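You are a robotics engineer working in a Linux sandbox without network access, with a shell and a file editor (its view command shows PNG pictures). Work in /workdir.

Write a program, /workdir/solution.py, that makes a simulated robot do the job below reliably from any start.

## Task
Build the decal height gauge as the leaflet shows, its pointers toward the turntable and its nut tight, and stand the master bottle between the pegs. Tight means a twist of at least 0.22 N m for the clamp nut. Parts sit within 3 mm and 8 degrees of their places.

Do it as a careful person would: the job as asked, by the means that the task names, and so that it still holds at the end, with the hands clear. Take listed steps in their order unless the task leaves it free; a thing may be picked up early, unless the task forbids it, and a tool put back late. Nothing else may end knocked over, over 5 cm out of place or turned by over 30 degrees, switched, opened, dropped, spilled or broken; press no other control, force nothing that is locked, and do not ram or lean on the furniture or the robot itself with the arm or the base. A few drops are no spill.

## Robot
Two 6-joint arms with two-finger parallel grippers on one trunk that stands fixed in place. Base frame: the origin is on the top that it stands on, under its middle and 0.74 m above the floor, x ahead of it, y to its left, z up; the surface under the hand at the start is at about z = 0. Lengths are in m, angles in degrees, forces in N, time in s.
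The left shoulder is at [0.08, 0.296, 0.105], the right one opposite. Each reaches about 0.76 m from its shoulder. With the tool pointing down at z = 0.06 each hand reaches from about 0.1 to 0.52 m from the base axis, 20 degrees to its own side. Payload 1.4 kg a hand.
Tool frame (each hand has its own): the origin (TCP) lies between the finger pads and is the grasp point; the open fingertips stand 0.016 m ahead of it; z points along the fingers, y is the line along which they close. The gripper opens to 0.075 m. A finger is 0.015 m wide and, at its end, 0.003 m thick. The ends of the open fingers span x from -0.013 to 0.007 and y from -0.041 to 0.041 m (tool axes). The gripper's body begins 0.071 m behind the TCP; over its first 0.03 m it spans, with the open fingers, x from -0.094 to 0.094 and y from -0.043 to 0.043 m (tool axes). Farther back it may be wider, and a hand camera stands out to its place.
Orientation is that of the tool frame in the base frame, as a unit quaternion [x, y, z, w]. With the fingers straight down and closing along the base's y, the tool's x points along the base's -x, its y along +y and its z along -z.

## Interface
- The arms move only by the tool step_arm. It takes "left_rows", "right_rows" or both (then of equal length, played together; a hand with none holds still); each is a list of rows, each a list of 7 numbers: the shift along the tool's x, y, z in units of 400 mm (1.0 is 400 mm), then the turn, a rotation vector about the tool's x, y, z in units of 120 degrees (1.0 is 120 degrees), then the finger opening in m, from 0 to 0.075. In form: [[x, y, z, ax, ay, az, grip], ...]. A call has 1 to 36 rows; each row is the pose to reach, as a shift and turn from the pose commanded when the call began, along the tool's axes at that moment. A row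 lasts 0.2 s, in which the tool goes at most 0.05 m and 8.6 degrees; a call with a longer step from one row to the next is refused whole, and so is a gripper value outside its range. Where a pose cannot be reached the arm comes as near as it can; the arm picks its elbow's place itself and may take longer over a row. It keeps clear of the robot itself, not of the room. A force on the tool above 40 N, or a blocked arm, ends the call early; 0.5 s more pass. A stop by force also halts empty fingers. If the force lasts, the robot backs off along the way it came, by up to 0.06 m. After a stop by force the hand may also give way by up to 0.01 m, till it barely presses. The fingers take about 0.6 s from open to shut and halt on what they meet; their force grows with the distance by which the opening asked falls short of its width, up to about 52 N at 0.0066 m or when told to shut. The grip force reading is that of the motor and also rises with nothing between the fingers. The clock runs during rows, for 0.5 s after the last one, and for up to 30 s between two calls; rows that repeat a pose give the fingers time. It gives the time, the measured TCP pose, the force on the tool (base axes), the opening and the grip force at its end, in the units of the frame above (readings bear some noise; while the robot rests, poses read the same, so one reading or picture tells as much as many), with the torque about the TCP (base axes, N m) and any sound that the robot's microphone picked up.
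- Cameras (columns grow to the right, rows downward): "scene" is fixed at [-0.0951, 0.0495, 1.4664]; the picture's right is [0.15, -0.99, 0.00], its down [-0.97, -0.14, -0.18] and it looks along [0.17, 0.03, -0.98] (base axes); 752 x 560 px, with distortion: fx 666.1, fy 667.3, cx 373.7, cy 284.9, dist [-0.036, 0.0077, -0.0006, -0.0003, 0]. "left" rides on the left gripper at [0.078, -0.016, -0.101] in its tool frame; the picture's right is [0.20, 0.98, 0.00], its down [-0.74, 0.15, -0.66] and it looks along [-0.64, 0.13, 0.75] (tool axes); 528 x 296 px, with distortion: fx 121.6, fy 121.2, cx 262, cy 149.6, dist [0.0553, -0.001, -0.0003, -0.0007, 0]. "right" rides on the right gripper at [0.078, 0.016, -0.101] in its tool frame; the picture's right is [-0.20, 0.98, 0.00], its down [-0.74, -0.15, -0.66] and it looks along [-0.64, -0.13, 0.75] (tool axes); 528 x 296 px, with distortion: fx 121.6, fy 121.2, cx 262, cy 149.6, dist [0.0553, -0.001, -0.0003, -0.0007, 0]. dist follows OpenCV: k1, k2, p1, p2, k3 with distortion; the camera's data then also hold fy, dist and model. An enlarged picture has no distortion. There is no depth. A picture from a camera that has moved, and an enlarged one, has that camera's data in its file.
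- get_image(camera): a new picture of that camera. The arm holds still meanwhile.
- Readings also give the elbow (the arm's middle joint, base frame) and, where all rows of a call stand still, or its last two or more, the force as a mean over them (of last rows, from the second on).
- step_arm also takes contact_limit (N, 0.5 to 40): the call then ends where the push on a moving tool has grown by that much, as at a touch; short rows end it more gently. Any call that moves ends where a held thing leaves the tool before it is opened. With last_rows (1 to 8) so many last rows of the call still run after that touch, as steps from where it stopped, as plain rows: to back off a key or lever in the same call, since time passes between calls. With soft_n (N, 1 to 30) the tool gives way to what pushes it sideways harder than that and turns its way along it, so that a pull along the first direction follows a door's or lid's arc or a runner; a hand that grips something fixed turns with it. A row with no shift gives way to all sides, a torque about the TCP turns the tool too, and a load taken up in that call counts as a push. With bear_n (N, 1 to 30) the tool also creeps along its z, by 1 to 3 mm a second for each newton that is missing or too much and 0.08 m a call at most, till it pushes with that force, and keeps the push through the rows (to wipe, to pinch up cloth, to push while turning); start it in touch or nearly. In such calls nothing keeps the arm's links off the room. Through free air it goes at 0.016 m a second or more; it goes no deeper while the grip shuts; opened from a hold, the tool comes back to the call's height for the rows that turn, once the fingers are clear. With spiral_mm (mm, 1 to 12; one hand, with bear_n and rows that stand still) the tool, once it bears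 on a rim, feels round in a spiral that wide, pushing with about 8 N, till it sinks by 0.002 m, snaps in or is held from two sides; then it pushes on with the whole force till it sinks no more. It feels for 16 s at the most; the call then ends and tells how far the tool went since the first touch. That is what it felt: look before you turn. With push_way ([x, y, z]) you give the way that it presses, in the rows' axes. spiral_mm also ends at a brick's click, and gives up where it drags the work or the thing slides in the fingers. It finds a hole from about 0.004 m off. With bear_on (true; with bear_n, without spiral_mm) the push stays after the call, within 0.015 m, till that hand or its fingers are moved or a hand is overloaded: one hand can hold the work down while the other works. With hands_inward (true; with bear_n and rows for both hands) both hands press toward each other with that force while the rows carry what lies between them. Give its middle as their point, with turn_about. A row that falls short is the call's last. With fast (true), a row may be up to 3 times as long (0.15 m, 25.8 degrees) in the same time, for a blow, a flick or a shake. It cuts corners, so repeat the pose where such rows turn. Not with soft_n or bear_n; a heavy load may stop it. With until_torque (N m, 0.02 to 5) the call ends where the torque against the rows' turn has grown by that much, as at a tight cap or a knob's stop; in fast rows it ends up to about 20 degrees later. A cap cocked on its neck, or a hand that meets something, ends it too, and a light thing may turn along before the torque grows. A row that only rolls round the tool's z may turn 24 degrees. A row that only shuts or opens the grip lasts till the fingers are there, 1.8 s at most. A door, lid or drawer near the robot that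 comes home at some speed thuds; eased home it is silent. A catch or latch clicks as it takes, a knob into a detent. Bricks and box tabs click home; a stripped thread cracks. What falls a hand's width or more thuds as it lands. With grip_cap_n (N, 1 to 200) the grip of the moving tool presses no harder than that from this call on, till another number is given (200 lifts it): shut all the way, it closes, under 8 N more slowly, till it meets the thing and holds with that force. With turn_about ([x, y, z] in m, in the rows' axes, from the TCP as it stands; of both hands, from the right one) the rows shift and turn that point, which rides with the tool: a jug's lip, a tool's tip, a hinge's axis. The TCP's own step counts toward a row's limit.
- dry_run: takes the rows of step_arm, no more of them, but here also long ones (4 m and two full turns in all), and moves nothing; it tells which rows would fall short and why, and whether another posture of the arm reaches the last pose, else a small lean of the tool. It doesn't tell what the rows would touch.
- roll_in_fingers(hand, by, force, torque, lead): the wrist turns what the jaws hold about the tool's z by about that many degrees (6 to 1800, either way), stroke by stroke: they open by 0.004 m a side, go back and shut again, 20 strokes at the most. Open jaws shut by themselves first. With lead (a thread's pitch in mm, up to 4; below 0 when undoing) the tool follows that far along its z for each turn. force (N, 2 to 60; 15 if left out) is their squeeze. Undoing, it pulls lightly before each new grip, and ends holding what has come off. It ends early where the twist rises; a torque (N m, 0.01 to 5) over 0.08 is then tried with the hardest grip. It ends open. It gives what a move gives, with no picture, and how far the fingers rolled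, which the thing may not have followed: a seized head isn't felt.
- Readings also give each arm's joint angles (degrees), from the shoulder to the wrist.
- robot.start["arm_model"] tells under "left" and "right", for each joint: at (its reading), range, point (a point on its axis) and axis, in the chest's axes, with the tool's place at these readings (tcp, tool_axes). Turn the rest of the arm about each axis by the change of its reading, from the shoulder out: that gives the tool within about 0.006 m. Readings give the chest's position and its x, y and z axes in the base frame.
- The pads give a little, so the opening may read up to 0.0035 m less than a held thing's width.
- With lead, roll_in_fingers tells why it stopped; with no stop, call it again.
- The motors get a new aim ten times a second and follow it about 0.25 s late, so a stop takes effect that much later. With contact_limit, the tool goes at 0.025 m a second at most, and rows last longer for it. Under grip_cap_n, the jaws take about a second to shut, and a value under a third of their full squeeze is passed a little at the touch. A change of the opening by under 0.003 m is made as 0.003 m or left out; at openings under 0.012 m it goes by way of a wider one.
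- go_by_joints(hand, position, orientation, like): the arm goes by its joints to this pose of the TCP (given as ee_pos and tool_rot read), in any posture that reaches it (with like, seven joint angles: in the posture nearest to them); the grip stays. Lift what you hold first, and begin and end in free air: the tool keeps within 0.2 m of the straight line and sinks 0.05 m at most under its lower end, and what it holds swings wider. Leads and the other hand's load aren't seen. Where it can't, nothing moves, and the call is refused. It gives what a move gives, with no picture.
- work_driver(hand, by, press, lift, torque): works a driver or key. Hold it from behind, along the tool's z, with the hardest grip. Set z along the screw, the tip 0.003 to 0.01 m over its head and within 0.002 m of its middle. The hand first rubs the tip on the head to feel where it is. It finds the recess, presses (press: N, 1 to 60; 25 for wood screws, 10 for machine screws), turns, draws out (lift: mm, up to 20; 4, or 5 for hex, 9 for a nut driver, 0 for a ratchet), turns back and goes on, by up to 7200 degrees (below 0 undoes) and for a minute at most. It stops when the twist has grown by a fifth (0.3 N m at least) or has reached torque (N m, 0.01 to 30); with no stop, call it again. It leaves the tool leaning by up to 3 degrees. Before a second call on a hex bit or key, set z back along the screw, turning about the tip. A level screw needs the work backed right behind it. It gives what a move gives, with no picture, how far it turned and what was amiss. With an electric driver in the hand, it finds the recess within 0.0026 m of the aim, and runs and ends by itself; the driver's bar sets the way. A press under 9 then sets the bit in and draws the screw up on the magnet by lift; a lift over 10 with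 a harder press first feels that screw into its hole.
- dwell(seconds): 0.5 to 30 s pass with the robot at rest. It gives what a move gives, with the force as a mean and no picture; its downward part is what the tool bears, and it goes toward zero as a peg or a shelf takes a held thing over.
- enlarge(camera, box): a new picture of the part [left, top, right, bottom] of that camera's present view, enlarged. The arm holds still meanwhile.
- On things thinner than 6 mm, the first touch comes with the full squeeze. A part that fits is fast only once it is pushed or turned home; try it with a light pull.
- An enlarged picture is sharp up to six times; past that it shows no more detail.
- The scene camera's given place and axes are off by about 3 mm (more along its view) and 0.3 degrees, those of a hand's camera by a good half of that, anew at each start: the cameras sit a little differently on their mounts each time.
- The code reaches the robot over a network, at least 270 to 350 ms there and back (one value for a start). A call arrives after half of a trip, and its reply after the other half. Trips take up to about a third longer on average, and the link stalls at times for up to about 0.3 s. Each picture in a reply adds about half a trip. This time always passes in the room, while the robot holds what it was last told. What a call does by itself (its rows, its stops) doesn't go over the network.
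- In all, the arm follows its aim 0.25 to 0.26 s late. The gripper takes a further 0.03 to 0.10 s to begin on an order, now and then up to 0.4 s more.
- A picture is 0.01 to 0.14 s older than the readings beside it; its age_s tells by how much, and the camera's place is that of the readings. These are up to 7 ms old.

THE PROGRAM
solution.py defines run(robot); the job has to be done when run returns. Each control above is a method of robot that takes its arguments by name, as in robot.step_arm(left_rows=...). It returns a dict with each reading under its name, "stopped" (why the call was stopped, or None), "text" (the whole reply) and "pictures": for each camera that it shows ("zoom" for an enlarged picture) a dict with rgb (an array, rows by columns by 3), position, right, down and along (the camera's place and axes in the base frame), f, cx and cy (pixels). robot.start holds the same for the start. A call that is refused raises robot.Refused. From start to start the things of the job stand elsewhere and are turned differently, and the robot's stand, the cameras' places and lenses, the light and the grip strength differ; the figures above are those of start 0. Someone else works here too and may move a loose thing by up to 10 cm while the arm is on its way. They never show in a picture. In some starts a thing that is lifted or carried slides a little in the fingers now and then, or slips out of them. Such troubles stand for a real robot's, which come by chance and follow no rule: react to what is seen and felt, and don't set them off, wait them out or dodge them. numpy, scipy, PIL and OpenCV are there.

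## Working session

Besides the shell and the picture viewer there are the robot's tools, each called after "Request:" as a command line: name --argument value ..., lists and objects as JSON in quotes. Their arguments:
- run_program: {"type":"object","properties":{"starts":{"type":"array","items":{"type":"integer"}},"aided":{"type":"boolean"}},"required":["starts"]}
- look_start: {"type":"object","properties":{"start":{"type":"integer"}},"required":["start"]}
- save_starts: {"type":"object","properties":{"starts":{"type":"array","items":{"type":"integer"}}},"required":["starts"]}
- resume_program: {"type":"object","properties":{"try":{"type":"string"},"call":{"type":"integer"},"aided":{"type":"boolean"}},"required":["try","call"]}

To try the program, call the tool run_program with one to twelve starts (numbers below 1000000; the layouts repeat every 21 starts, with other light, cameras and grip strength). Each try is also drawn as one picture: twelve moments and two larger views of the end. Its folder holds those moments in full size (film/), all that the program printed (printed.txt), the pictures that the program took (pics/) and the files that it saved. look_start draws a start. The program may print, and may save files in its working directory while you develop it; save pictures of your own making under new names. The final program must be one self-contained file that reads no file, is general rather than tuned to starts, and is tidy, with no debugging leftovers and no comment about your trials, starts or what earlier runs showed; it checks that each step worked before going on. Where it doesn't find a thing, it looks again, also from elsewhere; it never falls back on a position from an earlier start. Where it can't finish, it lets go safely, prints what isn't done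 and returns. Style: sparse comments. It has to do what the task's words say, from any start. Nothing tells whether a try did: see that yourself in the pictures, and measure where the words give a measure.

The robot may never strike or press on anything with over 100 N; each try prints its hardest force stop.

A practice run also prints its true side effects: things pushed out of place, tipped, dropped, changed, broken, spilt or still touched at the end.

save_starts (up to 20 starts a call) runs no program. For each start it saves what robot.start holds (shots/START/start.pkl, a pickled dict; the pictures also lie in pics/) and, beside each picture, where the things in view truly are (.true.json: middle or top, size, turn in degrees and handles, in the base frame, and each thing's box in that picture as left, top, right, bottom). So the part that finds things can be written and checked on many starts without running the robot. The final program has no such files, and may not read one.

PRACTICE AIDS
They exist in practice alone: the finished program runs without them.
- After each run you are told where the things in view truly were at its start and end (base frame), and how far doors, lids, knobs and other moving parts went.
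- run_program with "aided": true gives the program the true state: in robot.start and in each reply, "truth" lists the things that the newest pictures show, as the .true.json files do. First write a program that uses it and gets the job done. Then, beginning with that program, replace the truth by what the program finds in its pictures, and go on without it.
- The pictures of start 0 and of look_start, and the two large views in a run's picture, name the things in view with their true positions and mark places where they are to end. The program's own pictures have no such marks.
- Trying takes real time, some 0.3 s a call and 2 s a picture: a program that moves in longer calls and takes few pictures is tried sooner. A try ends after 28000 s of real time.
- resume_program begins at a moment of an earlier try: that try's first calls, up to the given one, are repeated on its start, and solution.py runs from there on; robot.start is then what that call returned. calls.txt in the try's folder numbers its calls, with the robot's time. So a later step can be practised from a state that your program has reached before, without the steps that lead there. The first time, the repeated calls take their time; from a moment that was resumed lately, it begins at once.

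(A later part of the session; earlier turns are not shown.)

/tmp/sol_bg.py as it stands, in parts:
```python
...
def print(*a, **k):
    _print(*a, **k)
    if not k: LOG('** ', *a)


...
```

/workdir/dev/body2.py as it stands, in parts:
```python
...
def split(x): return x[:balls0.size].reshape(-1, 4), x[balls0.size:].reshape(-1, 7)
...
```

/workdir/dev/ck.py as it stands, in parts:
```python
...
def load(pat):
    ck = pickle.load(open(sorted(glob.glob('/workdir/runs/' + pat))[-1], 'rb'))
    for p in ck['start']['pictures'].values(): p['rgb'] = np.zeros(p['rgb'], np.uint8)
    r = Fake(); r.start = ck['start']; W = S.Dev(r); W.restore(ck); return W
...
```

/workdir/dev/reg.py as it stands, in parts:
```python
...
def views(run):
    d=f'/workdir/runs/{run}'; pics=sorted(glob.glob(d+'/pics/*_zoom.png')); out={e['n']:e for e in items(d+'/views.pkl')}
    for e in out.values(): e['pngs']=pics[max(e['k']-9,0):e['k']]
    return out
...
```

```bash
cd /workdir; grep -n -i "bottle\|PEG_CIRCLE\|'peg'" src/b_shapes.py src/h_plan.py src/d_model.py src/g_room.py; sed -n 1,181p src/b_shapes.py | sed -n '95,165p'; sed -n 80,200p dev/w.py
```

```text
src/b_shapes.py:105:SPINDLE, SOCKET, PEG_CIRCLE = 40, -68, 43
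src/b_shapes.py:117:    hole = moved(lathe([(5.8, 14), (4.9, 14.01), (4.3, 13.4), (4.3, 12)], 16), shift(PEG_CIRCLE))
src/b_shapes.py:129:    bottle = Shape(lathe([(0, 0), (31.5, 0), (33.3, 3), (35.6, 40), (39.7, 120), (40.6, 148), (39.3, 160), (35.3, 168),
src/b_shapes.py:142:        'bottle': Kind(bottle, 'red', (0, 0, 130, 55), [drum(36, 0, 45), drum(40.6, 45, 168), drum(33, 168, 176), drum(16.6, 176, 208)],
src/b_shapes.py:148:        'peg': Kind(peg, 'white', (0, 0, 20, 9), [drum(4, 0, 11), drum(7, 11, 27)], rests=[(1, 90, 13.5, 7), (1, 180, 0, 27)],
                                    for axis, tip, at, z in rests]
        self.grips, self.floor, self.weight = grips, floor * MM, weight


def ring(colour, outer, inner, height, cut_out=0.5, cut_in=1.0, marks=()):
    return Kind(Shape(tube(outer, inner, 0, height, cut_out, cut_in), marks=marks), colour, (0, 0, 0.6 * height, 1.2 * outer),
                [drum(outer, 0, height)], 0, True, [(1, 90, height / 2, outer)],
                [grip(2 * outer, min(height - 6, 0.65 * height))])


SPINDLE, SOCKET, PEG_CIRCLE = 40, -68, 43
SPACERS = {'yellow': 16, 'green': 28, 'orange': 46, 'purple': 20}
QUARTERS = spin(np.arange(4) * math.pi / 2)


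def make_kinds():
    slab = loft([[(x * (110 - cut), y * (70 - cut), z) for x, y in ((-1, -1), (1, -1), (1, 1), (-1, 1))]
                 for cut, z in ((0, 0.6), (0, 11.2), (0.8, 12))])
    screw_head = lathe([(0, 0), (4.6, 0), (4.6, 0.3), (0, 0.31)], 16)
    plate = Shape(slab, moved(lathe([(0, 0), (6, 0), (6, 32.4), (4.4, 34), (0, 34)], 24), shift(SPINDLE)),
                  moved(tube(18, 8.3, -2, 32, 0, 1.2, 4), shift(SOCKET)),
                  marks=[moved(screw_head, shift(x, y, 12.6)) for x in (-98, 98) for y in (-58, 58)])
    hole = moved(lathe([(5.8, 14), (4.9, 14.01), (4.3, 13.4), (4.3, 12)], 16), shift(PEG_CIRCLE))
    spoke = [(20.2, -11, 0), (55, -11, 0), (55, 0, 0), (55, 11, 0), (20.2, 11, 0), (18.6, 13.5, 0), (16.3, 16.3, 0), (13.5, 18.6, 0)]
    star = apply(QUARTERS, spoke).reshape(-1, 3)
    bore = star / norm(star)[:, None]
    rings = (11.4 * bore, star, star + 14 * EZ, 11.4 * bore + 14 * EZ, 10.4 * bore + 13 * EZ, 10.4 * bore + EZ, 11.4 * bore)
    cross = Shape(loft(rings)[:-2], marks=[moved(hole, T) for T in QUARTERS])
    peg = Shape(lathe([(0, 0), (3, 0), (4, 1), (4, 11), (7, 11), (7, 22.6), (4.5, 27), (0, 27)], 24))
    column = Shape(lathe([(0, 0), (6.8, 0), (8, 1.2), (8, 20)], 4), lathe([(0, 19), (15, 19), (15, 24), (0, 24)]),
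                   lathe([(6, 23), (6, 177), (4, 181), (0, 181)], 4),
                   lathe([(4, 180), (4, 204.8), (2.8, 206), (0, 206)], 24))
    pointer = Shape(tube(15, 6.35, 0, 12, 0, 1.5, 4), prism([(14, -8.2), (54, -3), (64, 0), (54, 3), (14, 8.2)], 3, 9))
    nut = Shape(lathe([(4.9, 0), (9.3, 0), (9.3, 6.2), (17.7, 6.2), (17.7, 20), (4.9, 20), (4.9, 0)]))
    bottle = Shape(lathe([(0, 0), (31.5, 0), (33.3, 3), (35.6, 40), (39.7, 120), (40.6, 148), (39.3, 160), (35.3, 168),
                          (31, 171.7), (26, 174.3), (16.6, 178.3), (16.6, 207.5), (0, 207.5)], 40))
    lean = spin(-60.7 * DEG, 0)
    leaflet = Shape(moved(block(-210, 210, -308, 0, -2, 0), lean), marks=[moved(block(-191, -83, -85, -13, 0, 0.1), lean)])
    leaflet.skin = apply(lean, [(x, y, 0) for x in (-186, -175, -165, -92) for y in range(-78, -15, 6)]) * MM
    leaflet.skin_normals = np.tile(lean[:3, 2], (len(leaflet.skin), 1))
    kinds = {
        'plate': Kind(plate, 'blue', (0, 0, 12, 80), [box(-110, 110, -70, 70, 0, 12), drum(6, 0, 34, SPINDLE),
                                      box(SOCKET - 18, SOCKET + 18, -18, 18, 0, 32)], 1),
        'leaflet': Kind(leaflet, 'blue', (-137, -24, 43, 55), [box(-210, 210, -200, -z * 151 / 269, z, z + 15) for z in range(0, 270, 15)], 1),
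        'rack': Kind(Shape(block(-95, 95, -20, 20, 0, 14)), 'wood', (0, 0, 14, 50), [box(-95, 95, -20, 20, 0, 14)], 2),
        'holder': Kind(Shape(block(-40, 40, -25, 25, 0, 5), tube(20, 8.4, -2, 26, 0, 1.5, 4)), 'wood',
                       (0, 0, 12, 32), [box(-40, 40, -25, 25, 0, 6), box(-20, 20, -20, 20, 0, 26)], 2),
        'bottle': Kind(bottle, 'red', (0, 0, 130, 55), [drum(36, 0, 45), drum(40.6, 45, 168), drum(33, 168, 176), drum(16.6, 176, 208)],
                       rests=[(1, 87.1, 100, 38.6)], grips=[grip(33, 190)], floor=179, weight=3.9),
        'bush': ring('bronze', 10, 6.4, 22, 0.8, 0.8),
        'bearing': ring('steel', 22, 10.4, 11, marks=[lathe([(21, 3.85), (22, 3.85), (22, 7.15), (21, 7.15)])]),
        'cross': Kind(cross, 'black', (0, 0, 12, 40), [drum(23, 0, 14), box(-55, 55, -11, 11, 0, 14), box(-11, 11, -55, 55, 0, 14)], 4,
                      grips=[grip(52, 7, 45), grip(22, 7, 0, -42, True)]),
        'peg': Kind(peg, 'white', (0, 0, 20, 9), [drum(4, 0, 11), drum(7, 11, 27)], rests=[(1, 90, 13.5, 7), (1, 180, 0, 27)],
                    grips=[grip(14, 18)], floor=11),
        'column': Kind(column, 'mirror', (0, 0, 24, 16), [box(-8, 8, -8, 8, 0, 19), drum(15, 19, 24), box(-6, 6, -6, 6, 24, 181),
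                                         drum(4, 181, 206)], 4, rests=[(1, 93.3, 103, 10.3)], weight=1.1,
                       grips=[grip(12, z) for z in (163, 140, 110)] + [grip(8, 197, a, 0, True) for a in (0, 30, 60)]),
        'washer': ring('steel', 15, 4.6, 9),
        'nut': Kind(nut, 'black', (0, 0, 16, 20), [drum(10, 0, 6), drum(18, 6, 20)], rests=[(1, 90, 13, 17.6), (1, 180, 0, 20)],
                    grips=[grip(36, 14)], floor=2)}
    for colour, height in SPACERS.items():
        kinds[colour + ' spacer'] = ring(colour, 13, 9.05, height)
        kinds[colour + ' pointer'] = Kind(pointer, colour, (10, 0, 9, 22), [box(-15, 15, -15, 15, 0, 12), box(15, 40, -8, 8, 3, 9),
                                                            box(40, 64, -5, 5, 3, 9)], 1, True, [(0, 90, 6, 15)],
                                          [grip(30, 6, a) for a in (0, 180)] + [grip(30, 6, a, -16, True) for a in (90, -90)])
    return kinds


KINDS = make_kinds()
POSTS = Shape(moved(lathe([(0, 12), (6, 12), (6, 32.4), (4.4, 34), (0, 34)], 24), shift(SPINDLE)),
        best = None
        for t in SPY.truth or ():
            if KN.get(t['name'], t['name']) == thing.name.rstrip(' 1234'):
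                yaw = t['yaw'] * DEG; p = np.array([*t['centre'][:2], t['foot_top_z'][0]])
                if 'pointer' in thing.name: yaw += np.pi; p[:2] -= 0.0245 * np.array([np.cos(yaw), np.sin(yaw)])
                if thing.name == 'cross': yaw += np.pi / 4
                if best is None or norm(p - thing.pose[:3, 3]) < norm(best[0] - thing.pose[:3, 3]): best = p, yaw, t['tilt']
        return best

    def track_all(self, view, focus=()):
        t0 = time.process_time(); dbt = self.doubtful(); out = super().track_all(view, focus); txt = []
        txt += [f'{t.name} DROPPED' for t in dbt if not t.known] + [f'{t.name} sure' for t in dbt if t.known and t.witness is None]
        for t in self.known():
            f = view.cache.get(t.name)
            if f is not None and (t in focus or t is self.plate or (f.score < SEEN and f.share > 0.5)):
                tp = self.true_pose(t); e = ''
                if tp is not None and t in focus: e = f' e={(t.pose[:3, 3] - tp[0]) * 1000}' + (f'y{wrap(yaw_of(t.pose) - tp[1], 2 * np.pi / t.kind.folds) / DEG:.1f}' if t.kind.folds else '') + f't{tp[2]:.0f}'
                txt.append(f'{t.name} {f.score:.2f}/{f.share:.1f}{e}')
        fs = [view.cache[s].score for s in FINGERS.values() if view.cache.get(s)]
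        LOG(f'    see {view.camera.name} z{view.f / view.camera.focal[0]:.1f}', '; '.join(txt), f'fing {np.round(fs, 2).tolist()}' if fs else '', f'{time.process_time() - t0:.1f}s')
        with open('views.pkl', 'ab') as f: pickle.dump(dict(n=SPY.n, k=SPY.k, cam=view.camera.name, f=view.f, centre=view.centre, eye=view.camera.pose, poses={t.name: t.pose for t in self.known()}, truth=SPY.truth, arms=[(a.fingers.pose, a.gap) for a in self.arms]), f)
        os.makedirs('ov', exist_ok=True); cv2.imwrite(f'ov/{SPY.n:04d}.jpg', overlay(self, view), [1, 88])
        return out

    def find(self, view, thing, *a):
        ok = super().find(view, thing, *a)
        if ok: LOG('    found', thing.name, thing.pose[:3, 3] * 1000, f'up {thing.pose[2, 2]:.1f} score {ok:.2f}')
        return ok

    def fit_part(self, thing):
        self.save(thing.name); LOG('==', thing.name)
        if thing.name == STOP: raise Trouble('dev stop')
        return super().fit_part(thing)

    def pick(self, thing, move):
        LOG(f' pick {thing.name} {move.arm.hand} grip {thing.kind.grips.index(move.grip)} tilt {math.acos(-(thing.pose @ move.pick.tool)[2, 2]) / DEG:.0f} slant {norm(rotvec(move.pick.slant[:3, :3])) / DEG:.0f} cost {move.cost:.1f} short {move.place.short * 1000:.0f}', 'relay' * (move.station.parent is None))
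        return super().pick(thing, move)

    def draw_near(self, thing, pull):
        LOG(f' pull {thing.name} {pull.arm.hand} cost {pull.cost:.1f}', pull.way * 1000); return super().draw_near(thing, pull)

    def next_step(self, thing):
        t0 = time.process_time()
        try: return super().next_step(thing)
        finally: LOG(f'  planned in {time.process_time() - t0:.1f}s')

    def take_hold(self, arm, thing, stance):
        super().take_hold(arm, thing, stance); d = thing.local @ stance.tool
        LOG(f'  held gap {arm.gap * 1000:.1f} off', (apply(d, PAD) - PAD) * 1000, rotvec(d[:3, :3]) / DEG)

    def sink(self, arm, station, turn, height):
        m = inv(station.at(0) @ turn) @ arm.load.pose; ok = super().sink(arm, station, turn, height); n = inv(station.at(0) @ turn) @ arm.load.pose
        LOG(f'  sink to {height * 1000:.1f}: from', m[:3, 3] * 1000, rotvec(m[:3, :3]) / DEG, 'got', n[:3, 3] * 1000, rotvec(n[:3, :3]) / DEG, ok, 'F', arm.reply[arm.hand + '_force'])
        return ok

    def travel(self, arm, angles, grip=None):
        t0 = time.process_time()
        super().travel(arm, angles, grip); LOG(f'  travel {arm.hand}', arm.q / DEG, f'{time.process_time() - t0:.1f}s')


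_glide = Arm.glide
def glide(self, T, speed=0.035, free=True, fine=False):
    ok = _glide(self, T, speed, free, fine); d = inv(T) @ self.pose
    if free or not self.load: LOG('   glide err', (self.pose - T)[:3, 3] * 1000, f'{norm(rotvec(d[:3, :3])) / DEG:.1f} pay {self.payload:.1f} droop', self.droop / DEG, 'F', self.reply[self.hand + '_force'])
    return ok
Arm.glide = glide


_play = Arm.play
def play(self, aims, grip=None, **o):
    q0, a0 = self.q.copy(), self.aim.copy(); ok = _play(self, aims, grip, **o)
    with open('moves.pkl', 'ab') as f: pickle.dump(dict(n=SPY.n, hand=self.hand, q0=q0, a0=a0, aims=np.array(aims), q=self.q, pay=self.payload, held=bool(self.load), ok=ok, F=self.reply[self.hand + '_force'], M=self.reply[self.hand + '_ft_torque']), f)
    return ok
Arm.play = play
def run(robot):
    global SPY
    SPY = Spy(robot); ck = None
    if os.path.exists('/workdir/resume.txt') and robot.start['time_s'] > 0:
        ck = pickle.load(open(glob.glob('/workdir/runs/' + open('/workdir/resume.txt').read().strip())[0], 'rb'))
        for p in ck['start']['pictures'].values(): p['rgb'] = np.zeros(p['rgb'], np.uint8)
        SPY.start, SPY.n = ck['start'], ck['n']
    W = Dev(SPY); W.first = SPY.start
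    if ck:
        W.restore(ck)
        for a in W.arms: a.sure = False; a.droop = np.array([0, 0.2, 0.2, 0, 0, 0]) * DEG
    try:
        W.build(); print('DONE')
    except Exception as e:
        LOG(traceback.format_exc()); print(repr(e))
    W.save('end')
    W.stand_back()
```

```bash
cd /workdir; ls runs/051_start3011 runs/051_start3011/film; ls runs/051_start3011/pics | tail -8; ls runs/049_start2044/pics | tail -8; cd dev; cat ck.py; python - <<'E'
import pickle
f=open('/workdir/runs/049_start2044/views.pkl','rb'); V=[]
try:
    while 1: V.append(pickle.load(f))
except EOFError: pass
for v in V[-16:]:
    print(v['n'],v['cam'],round(v['f']),len(v['truth'] or ()),[t['name'].split()[-1][:4] for t in v['truth'] or ()])
print(V[-1]['truth'][0])
E
```

```text
runs/051_start3011:
calls.txt
film
film.png
pics
printed.txt
solution.py

runs/051_start3011/film:
00_0s.png
01_78s.png
02_122s.png
03_198s.png
04_317s.png
05_442s.png
06_692s.png
07_900s.png
08_1114s.png
09_1375s.png
10_1615s.png
11_1935s.png
831_zoom.json
831_zoom.png
832_zoom.json
832_zoom.png
836_zoom.json
836_zoom.png
838_zoom.json
838_zoom.png
728_zoom.json
728_zoom.png
729_zoom.json
729_zoom.png
733_zoom.json
733_zoom.png
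735_zoom.json
735_zoom.png
import sys, os, glob, pickle, importlib.util
import numpy as np
spec = importlib.util.spec_from_file_location('sol', '/workdir/solution.py'); S = importlib.util.module_from_spec(spec); spec.loader.exec_module(S)
globals().update({k: v for k, v in vars(S).items() if not k.startswith('__') and k != 'print'})
class Fake:
    class Refused(Exception): pass
def load(pat):
    ck = pickle.load(open(sorted(glob.glob('/workdir/runs/' + pat))[-1], 'rb'))
    for p in ck['start']['pictures'].values(): p['rgb'] = np.zeros(p['rgb'], np.uint8)
    r = Fake(); r.start = ck['start']; W = S.Dev(r); W.restore(ck); return W
def nearest(W, arm, n=6):
    b = arm.balls(arm.frames); out = []
    for t in W.known():
        if t is arm.load: continue
        g = clearance(b, t.pose, t.kind.solids) - arm.radii
        for i in np.argsort(g)[:3]: out.append((round(g[i] * 1000, 1), t.name, int(arm.ball_links[i]), (arm.ball_places[i] * 1000).round().tolist(), arm.radii[i]))
    return sorted(out)[:n]
634 right 659 16 ['bush', 'bear', 'cros', 'peg', 'peg', 'peg', 'peg', 'colu', 'spac', 'poin', 'spac', 'poin', 'spac', 'poin', 'spac', 'poin']
637 right 663 16 ['bush', 'bear', 'cros', 'peg', 'peg', 'peg', 'peg', 'colu', 'spac', 'poin', 'spac', 'poin', 'spac', 'poin', 'spac', 'poin']
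646 scene 1999 16 ['bush', 'bear', 'cros', 'peg', 'peg', 'peg', 'peg', 'colu', 'spac', 'poin', 'spac', 'poin', 'spac', 'poin', 'spac', 'poin']
649 right 206 16 ['bush', 'bear', 'cros', 'peg', 'peg', 'peg', 'peg', 'colu', 'spac', 'poin', 'spac', 'poin', 'spac', 'poin', 'spac', 'poin']
650 right 336 16 ['bush', 'bear', 'cros', 'peg', 'peg', 'peg', 'peg', 'colu', 'spac', 'poin', 'spac', 'poin', 'spac', 'poin', 'spac', 'poin']
653 right 390 16 ['bush', 'bear', 'cros', 'peg', 'peg', 'peg', 'peg', 'colu', 'spac', 'poin', 'spac', 'poin', 'spac', 'poin', 'spac', 'poin']
659 right 161 16 ['bush', 'bear', 'cros', 'peg', 'peg', 'peg', 'peg', 'colu', 'spac', 'poin', 'spac', 'poin', 'spac', 'poin', 'spac', 'poin']
660 right 161 16 ['bush', 'bear', 'cros', 'peg', 'peg', 'peg', 'peg', 'colu', 'spac', 'poin', 'spac', 'poin', 'spac', 'poin', 'spac', 'poin']
662 right 160 16 ['bush', 'bear', 'cros', 'peg', 'peg', 'peg', 'peg', 'colu', 'spac', 'poin', 'spac', 'poin', 'spac', 'poin', 'spac', 'poin']
663 right 164 16 ['bush', 'bear', 'cros', 'peg', 'peg', 'peg', 'peg', 'colu', 'spac', 'poin', 'spac', 'poin', 'spac', 'poin', 'spac', 'poin']
665 right 160 16 ['bush', 'bear', 'cros', 'peg', 'peg', 'peg', 'peg', 'colu', 'spac', 'poin', 'spac', 'poin', 'spac', 'poin', 'spac', 'poin']
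666 right 160 16 ['bush', 'bear', 'cros', 'peg', 'peg', 'peg', 'peg', 'colu', 'spac', 'poin', 'spac', 'poin', 'spac', 'poin', 'spac', 'poin']
668 right 160 16 ['bush', 'bear', 'cros', 'peg', 'peg', 'peg', 'peg', 'colu', 'spac', 'poin', 'spac', 'poin', 'spac', 'poin', 'spac', 'poin']
669 right 160 16 ['bush', 'bear', 'cros', 'peg', 'peg', 'peg', 'peg', 'colu', 'spac', 'poin', 'spac', 'poin', 'spac', 'poin', 'spac', 'poin']
673 right 161 16 ['bush', 'bear', 'cros', 'peg', 'peg', 'peg', 'peg', 'colu', 'spac', 'poin', 'spac', 'poin', 'spac', 'poin', 'spac', 'poin']
675 right 164 16 ['bush', 'bear', 'cros', 'peg', 'peg', 'peg', 'peg', 'colu', 'spac', 'poin', 'spac', 'poin', 'spac', 'poin', 'spac', 'poin']
{'name': 'bronze bush', 'centre': [0.295, -0.13, 0.023], 'size': [0.02, 0.02, 0.022], 'yaw': 24.0, 'tilt': 0, 'foot_top_z': [0.012, 0.034]}
```

```bash
cd /workdir; sed -n 1,110p src/d_model.py; sed -n 1,60p src/h_plan.py
```

```text
from c_vision import *
# ---
# What is believed about the robot and the things. One Kalman filter holds small corrections to all of it.
# Each locate() gives a pose in the base frame and the matrix that turns the corrections into its motion.

class Belief:
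    SIZE = 260

    def __init__(self):
        self.x, self.P, self.used = np.zeros(self.SIZE), np.zeros((self.SIZE, self.SIZE)), 0

    def add(self, sigma):
        part = slice(self.used, self.used + len(sigma))
        self.used = part.stop
        self.fade(part, sigma, 0)
        return part

    def fade(self, part, sigma, keep):
        self.x[part] *= keep
        self.P[part] *= keep
        self.P[:, part] *= keep
        self.P[part, part] += (1 - keep ** 2) * np.diag(np.square(sigma))

    def loosen(self, part, sigma):
        self.P[part, part] += np.diag(np.square(sigma))

    def update(self, A, C, found):
        """Takes in a fit of the motion A x, whose covariance before it, with noise, was C."""
        PA = self.P @ A.T
        gain = PA @ np.linalg.inv(np.eye(6) + found.information @ C)
        self.x += gain @ found.pull
        self.P -= gain @ found.information @ PA.T
        self.P = (self.P + self.P.T) / 2


class Frame:
    """A pose within a parent frame, with a correction about a pivot along the parent's axes."""

    def __init__(self, belief, parent, T, sigma):
        self.belief, self.part = belief, belief.add(sigma)
        self.attach(parent, T, sigma)

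    def attach(self, parent, T, sigma, pivot=None):
        self.parent, self.pivot = parent, pose(p=T[:3, 3] if pivot is None else pivot)
        self.rest = inv(self.pivot) @ T
        self.belief.fade(self.part, sigma, 0)

    @property
    def local(self):
        return self.pivot @ twist(self.belief.x[self.part]) @ self.rest

    @property
    def pose(self):
        return self.parent.pose @ self.local if self.parent else self.local

    def locate(self):
        T, S = self.parent.locate() if self.parent else (np.eye(4), np.zeros((6, Belief.SIZE)))
        S[:, self.part] = screw(T @ self.pivot @ pose(p=self.belief.x[self.part][:3]))
        return T @ self.local, S


class Thing(Frame):
    def __init__(self, belief, name, kind):
        super().__init__(belief, None, np.eye(4), np.zeros(6))
        self.name, self.kind = name, KINDS[kind]
        self.known = self.placed = False
        self.misses, self.play, self.vague = 0, np.zeros(6), 4 * MM * (name == 'leaflet')
        self.refuted, self.witness = [], None  # Where it proved an illusion; the one place from which it was dimly seen.
        self.trace = None  # Where it was lost.

    def loosen(self, sigma):
        self.belief.loosen(self.part, sigma)

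    @property
    def middle(self):
        return apply(self.pose, self.kind.shape.middle)


class Camera(Frame):
    def __init__(self, belief, name, parent, picture, tool, sigma):
        U, _, V = np.linalg.svd(np.array([picture['right'], picture['down'], picture['along']], float).T)
        super().__init__(belief, parent, inv(tool) @ pose(U @ V, picture['position']), sigma)
        self.name, self.size = name, np.array(picture['rgb'].shape[1::-1])
        self.focal = np.array([picture['f'], picture.get('fy', picture['f'])])
        self.centre, self.lens = np.array([picture['cx'], picture['cy']]), picture.get('dist', (0, 0))
        self.bench = None

    def box(self, point, zoom):
        """The part of the picture, enlarged by zoom, that has the point as near its middle as may be."""
        X = apply(inv(self.pose), point)
        x = X[:2] / max(X[2], 0.3 * norm(X))
        uv = x * (1 + self.lens[0] * (x @ x) + self.lens[1] * (x @ x) ** 2) * self.focal + self.centre
        half = self.size / zoom / 2
        uv = np.clip(uv, half, self.size - half)
        return [*(uv - half), *(uv + half)]


def row_of_balls(link, a, b, radius, count):
    return [(link, *p, radius) for p in np.linspace(a, b, count)]


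def arm_balls(side):
    """Balls that fill the arm, but for its fingers: link, centre and radius."""
    lens = (87, -19 * side, -112)
    balls = [(0, 0, 0, -75, 46), (0, 20, 0, -12, 56)] + row_of_balls(1, (0, 0, 45), (0, 0, 225), 44, 6)
    balls += [(2, 0, 0, 0, 58), (2, 25, 0, 55, 56)] + row_of_balls(2, (70, 0, 60), (210, 0, 60), 42, 5)
    balls += [(3, 0, 0, 0, 46), (3, 38, 0, 40, 40), (3, 74, 0, 62, 45), (5, -85, 0, -95, 22), (5, *lens, 16.5)]
    balls += row_of_balls(4, (-12, 0, 0), (66, 0, 0), 33, 4) + row_of_balls(5, (-8, 0, -123), lens, 8, 9)[:-1]
    for y in (-34, -17, 0, 17, 34):
        balls += row_of_balls(5, (-86, y, -71), (-1, y, -71), 14, 6)
from g_room import *
# ---
# Choosing how to take a part. A stance gives the tool in the part's frame, how far short of its station it must let
# go, how far it rises from there, and the slant at which it comes to a part that the closing jaws will turn.

Stance = namedtuple('Stance', 'cost tool short rise slant opening angles', defaults=[None] * 5)
Move = namedtuple('Move', 'cost arm grip pick place station')
Pull = namedtuple('Pull', 'cost arm tool way angles')
NO_MOVE = Move(math.inf, *[None] * 5)
TILTS = np.array([-132, -126, -110, -90, -70, -57, -43, -32, -24, -12, 0, 10, 20, 28, 35, 42, 45, 47, 51, 54, 57, 61, 66, 78, 90, 102, 114, 122]) * DEG
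SPARE = 0.005  # Between an open finger and its part.
FINGER_END = (FINGER_RINGS[:, :2].reshape(-1, 3) + [0.6, 0, 1]) * MM - PAD
FINGERTIP = np.array([0, 0, 0.0158])


def cheapest(moves):
    return min(moves, key=lambda move: move.cost, default=NO_MOVE)


def stands(T):
    return T[2, 2] > 0.9


def copies(kind, T, tool):
    """The turns about its axis that leave a part alike; of a lying round one, those that keep the jaws level."""
    if kind.folds or abs(T[2, 2]) > 0.9:
        return spin(np.arange(kind.folds or 24) * 2 * math.pi / (kind.folds or 24))
    return spin(math.atan2(T[2, 1], T[2, 0]) - math.atan2(tool[1, 1], tool[0, 1]) + np.array([1, -1]) * math.pi / 2)


def grasps(kind, T):
    """Poses of the tool in the frame of a part that rests as at T, but for the part's symmetry; by grip and tilt."""
    found, up = {}, T[2, :3]
    for hold in kind.grips:
        for tilt in TILTS:
            height = max(hold.z, kind.floor + 2 * MM - (FINGER_END @ aimed(0, tilt)[2, :3]).min())
            if height > kind.height + 4.5 * MM:
                if stands(T):
                    continue
                height = hold.z
            tool = spin(hold.heading) @ shift(hold.ahead, 0, height) @ aimed(0, tilt) @ shift(*-PAD)
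            if not stands(T):
                tools = [tool for tool in copies(kind, T, tool) @ tool if abs((T @ tool)[2, 1]) < 0.1]
                if not tools:
                    continue
                tool = min(tools, key=lambda tool: (T @ tool)[2, 2])
                sunk = T[2, 3] + (kind.shape.a @ up).min() + 2 * MM - apply(T @ tool, FINGER_END + PAD)[:, 2].min()
                tool = shift(*up * max(sunk, 0)) @ tool
            found[hold, tilt] = tool
    return found


def slants(kind, rest, T, width):
    """Turns of the tool: about its fingers for a slim round part that stands, else about the upright."""
    if kind.folds or not stands(rest):
        return [T[2, :3] * angle * DEG for angle in (-28, -14, 14, 28)]
    return [EZ * angle * DEG for angle in (-33, -20, 20, 33) if width * abs(angle) < 0.55 and T[2, 0] < -0.7]


def stances(room, kind, stations, tools, slanted=False, uneven=0.1):
```

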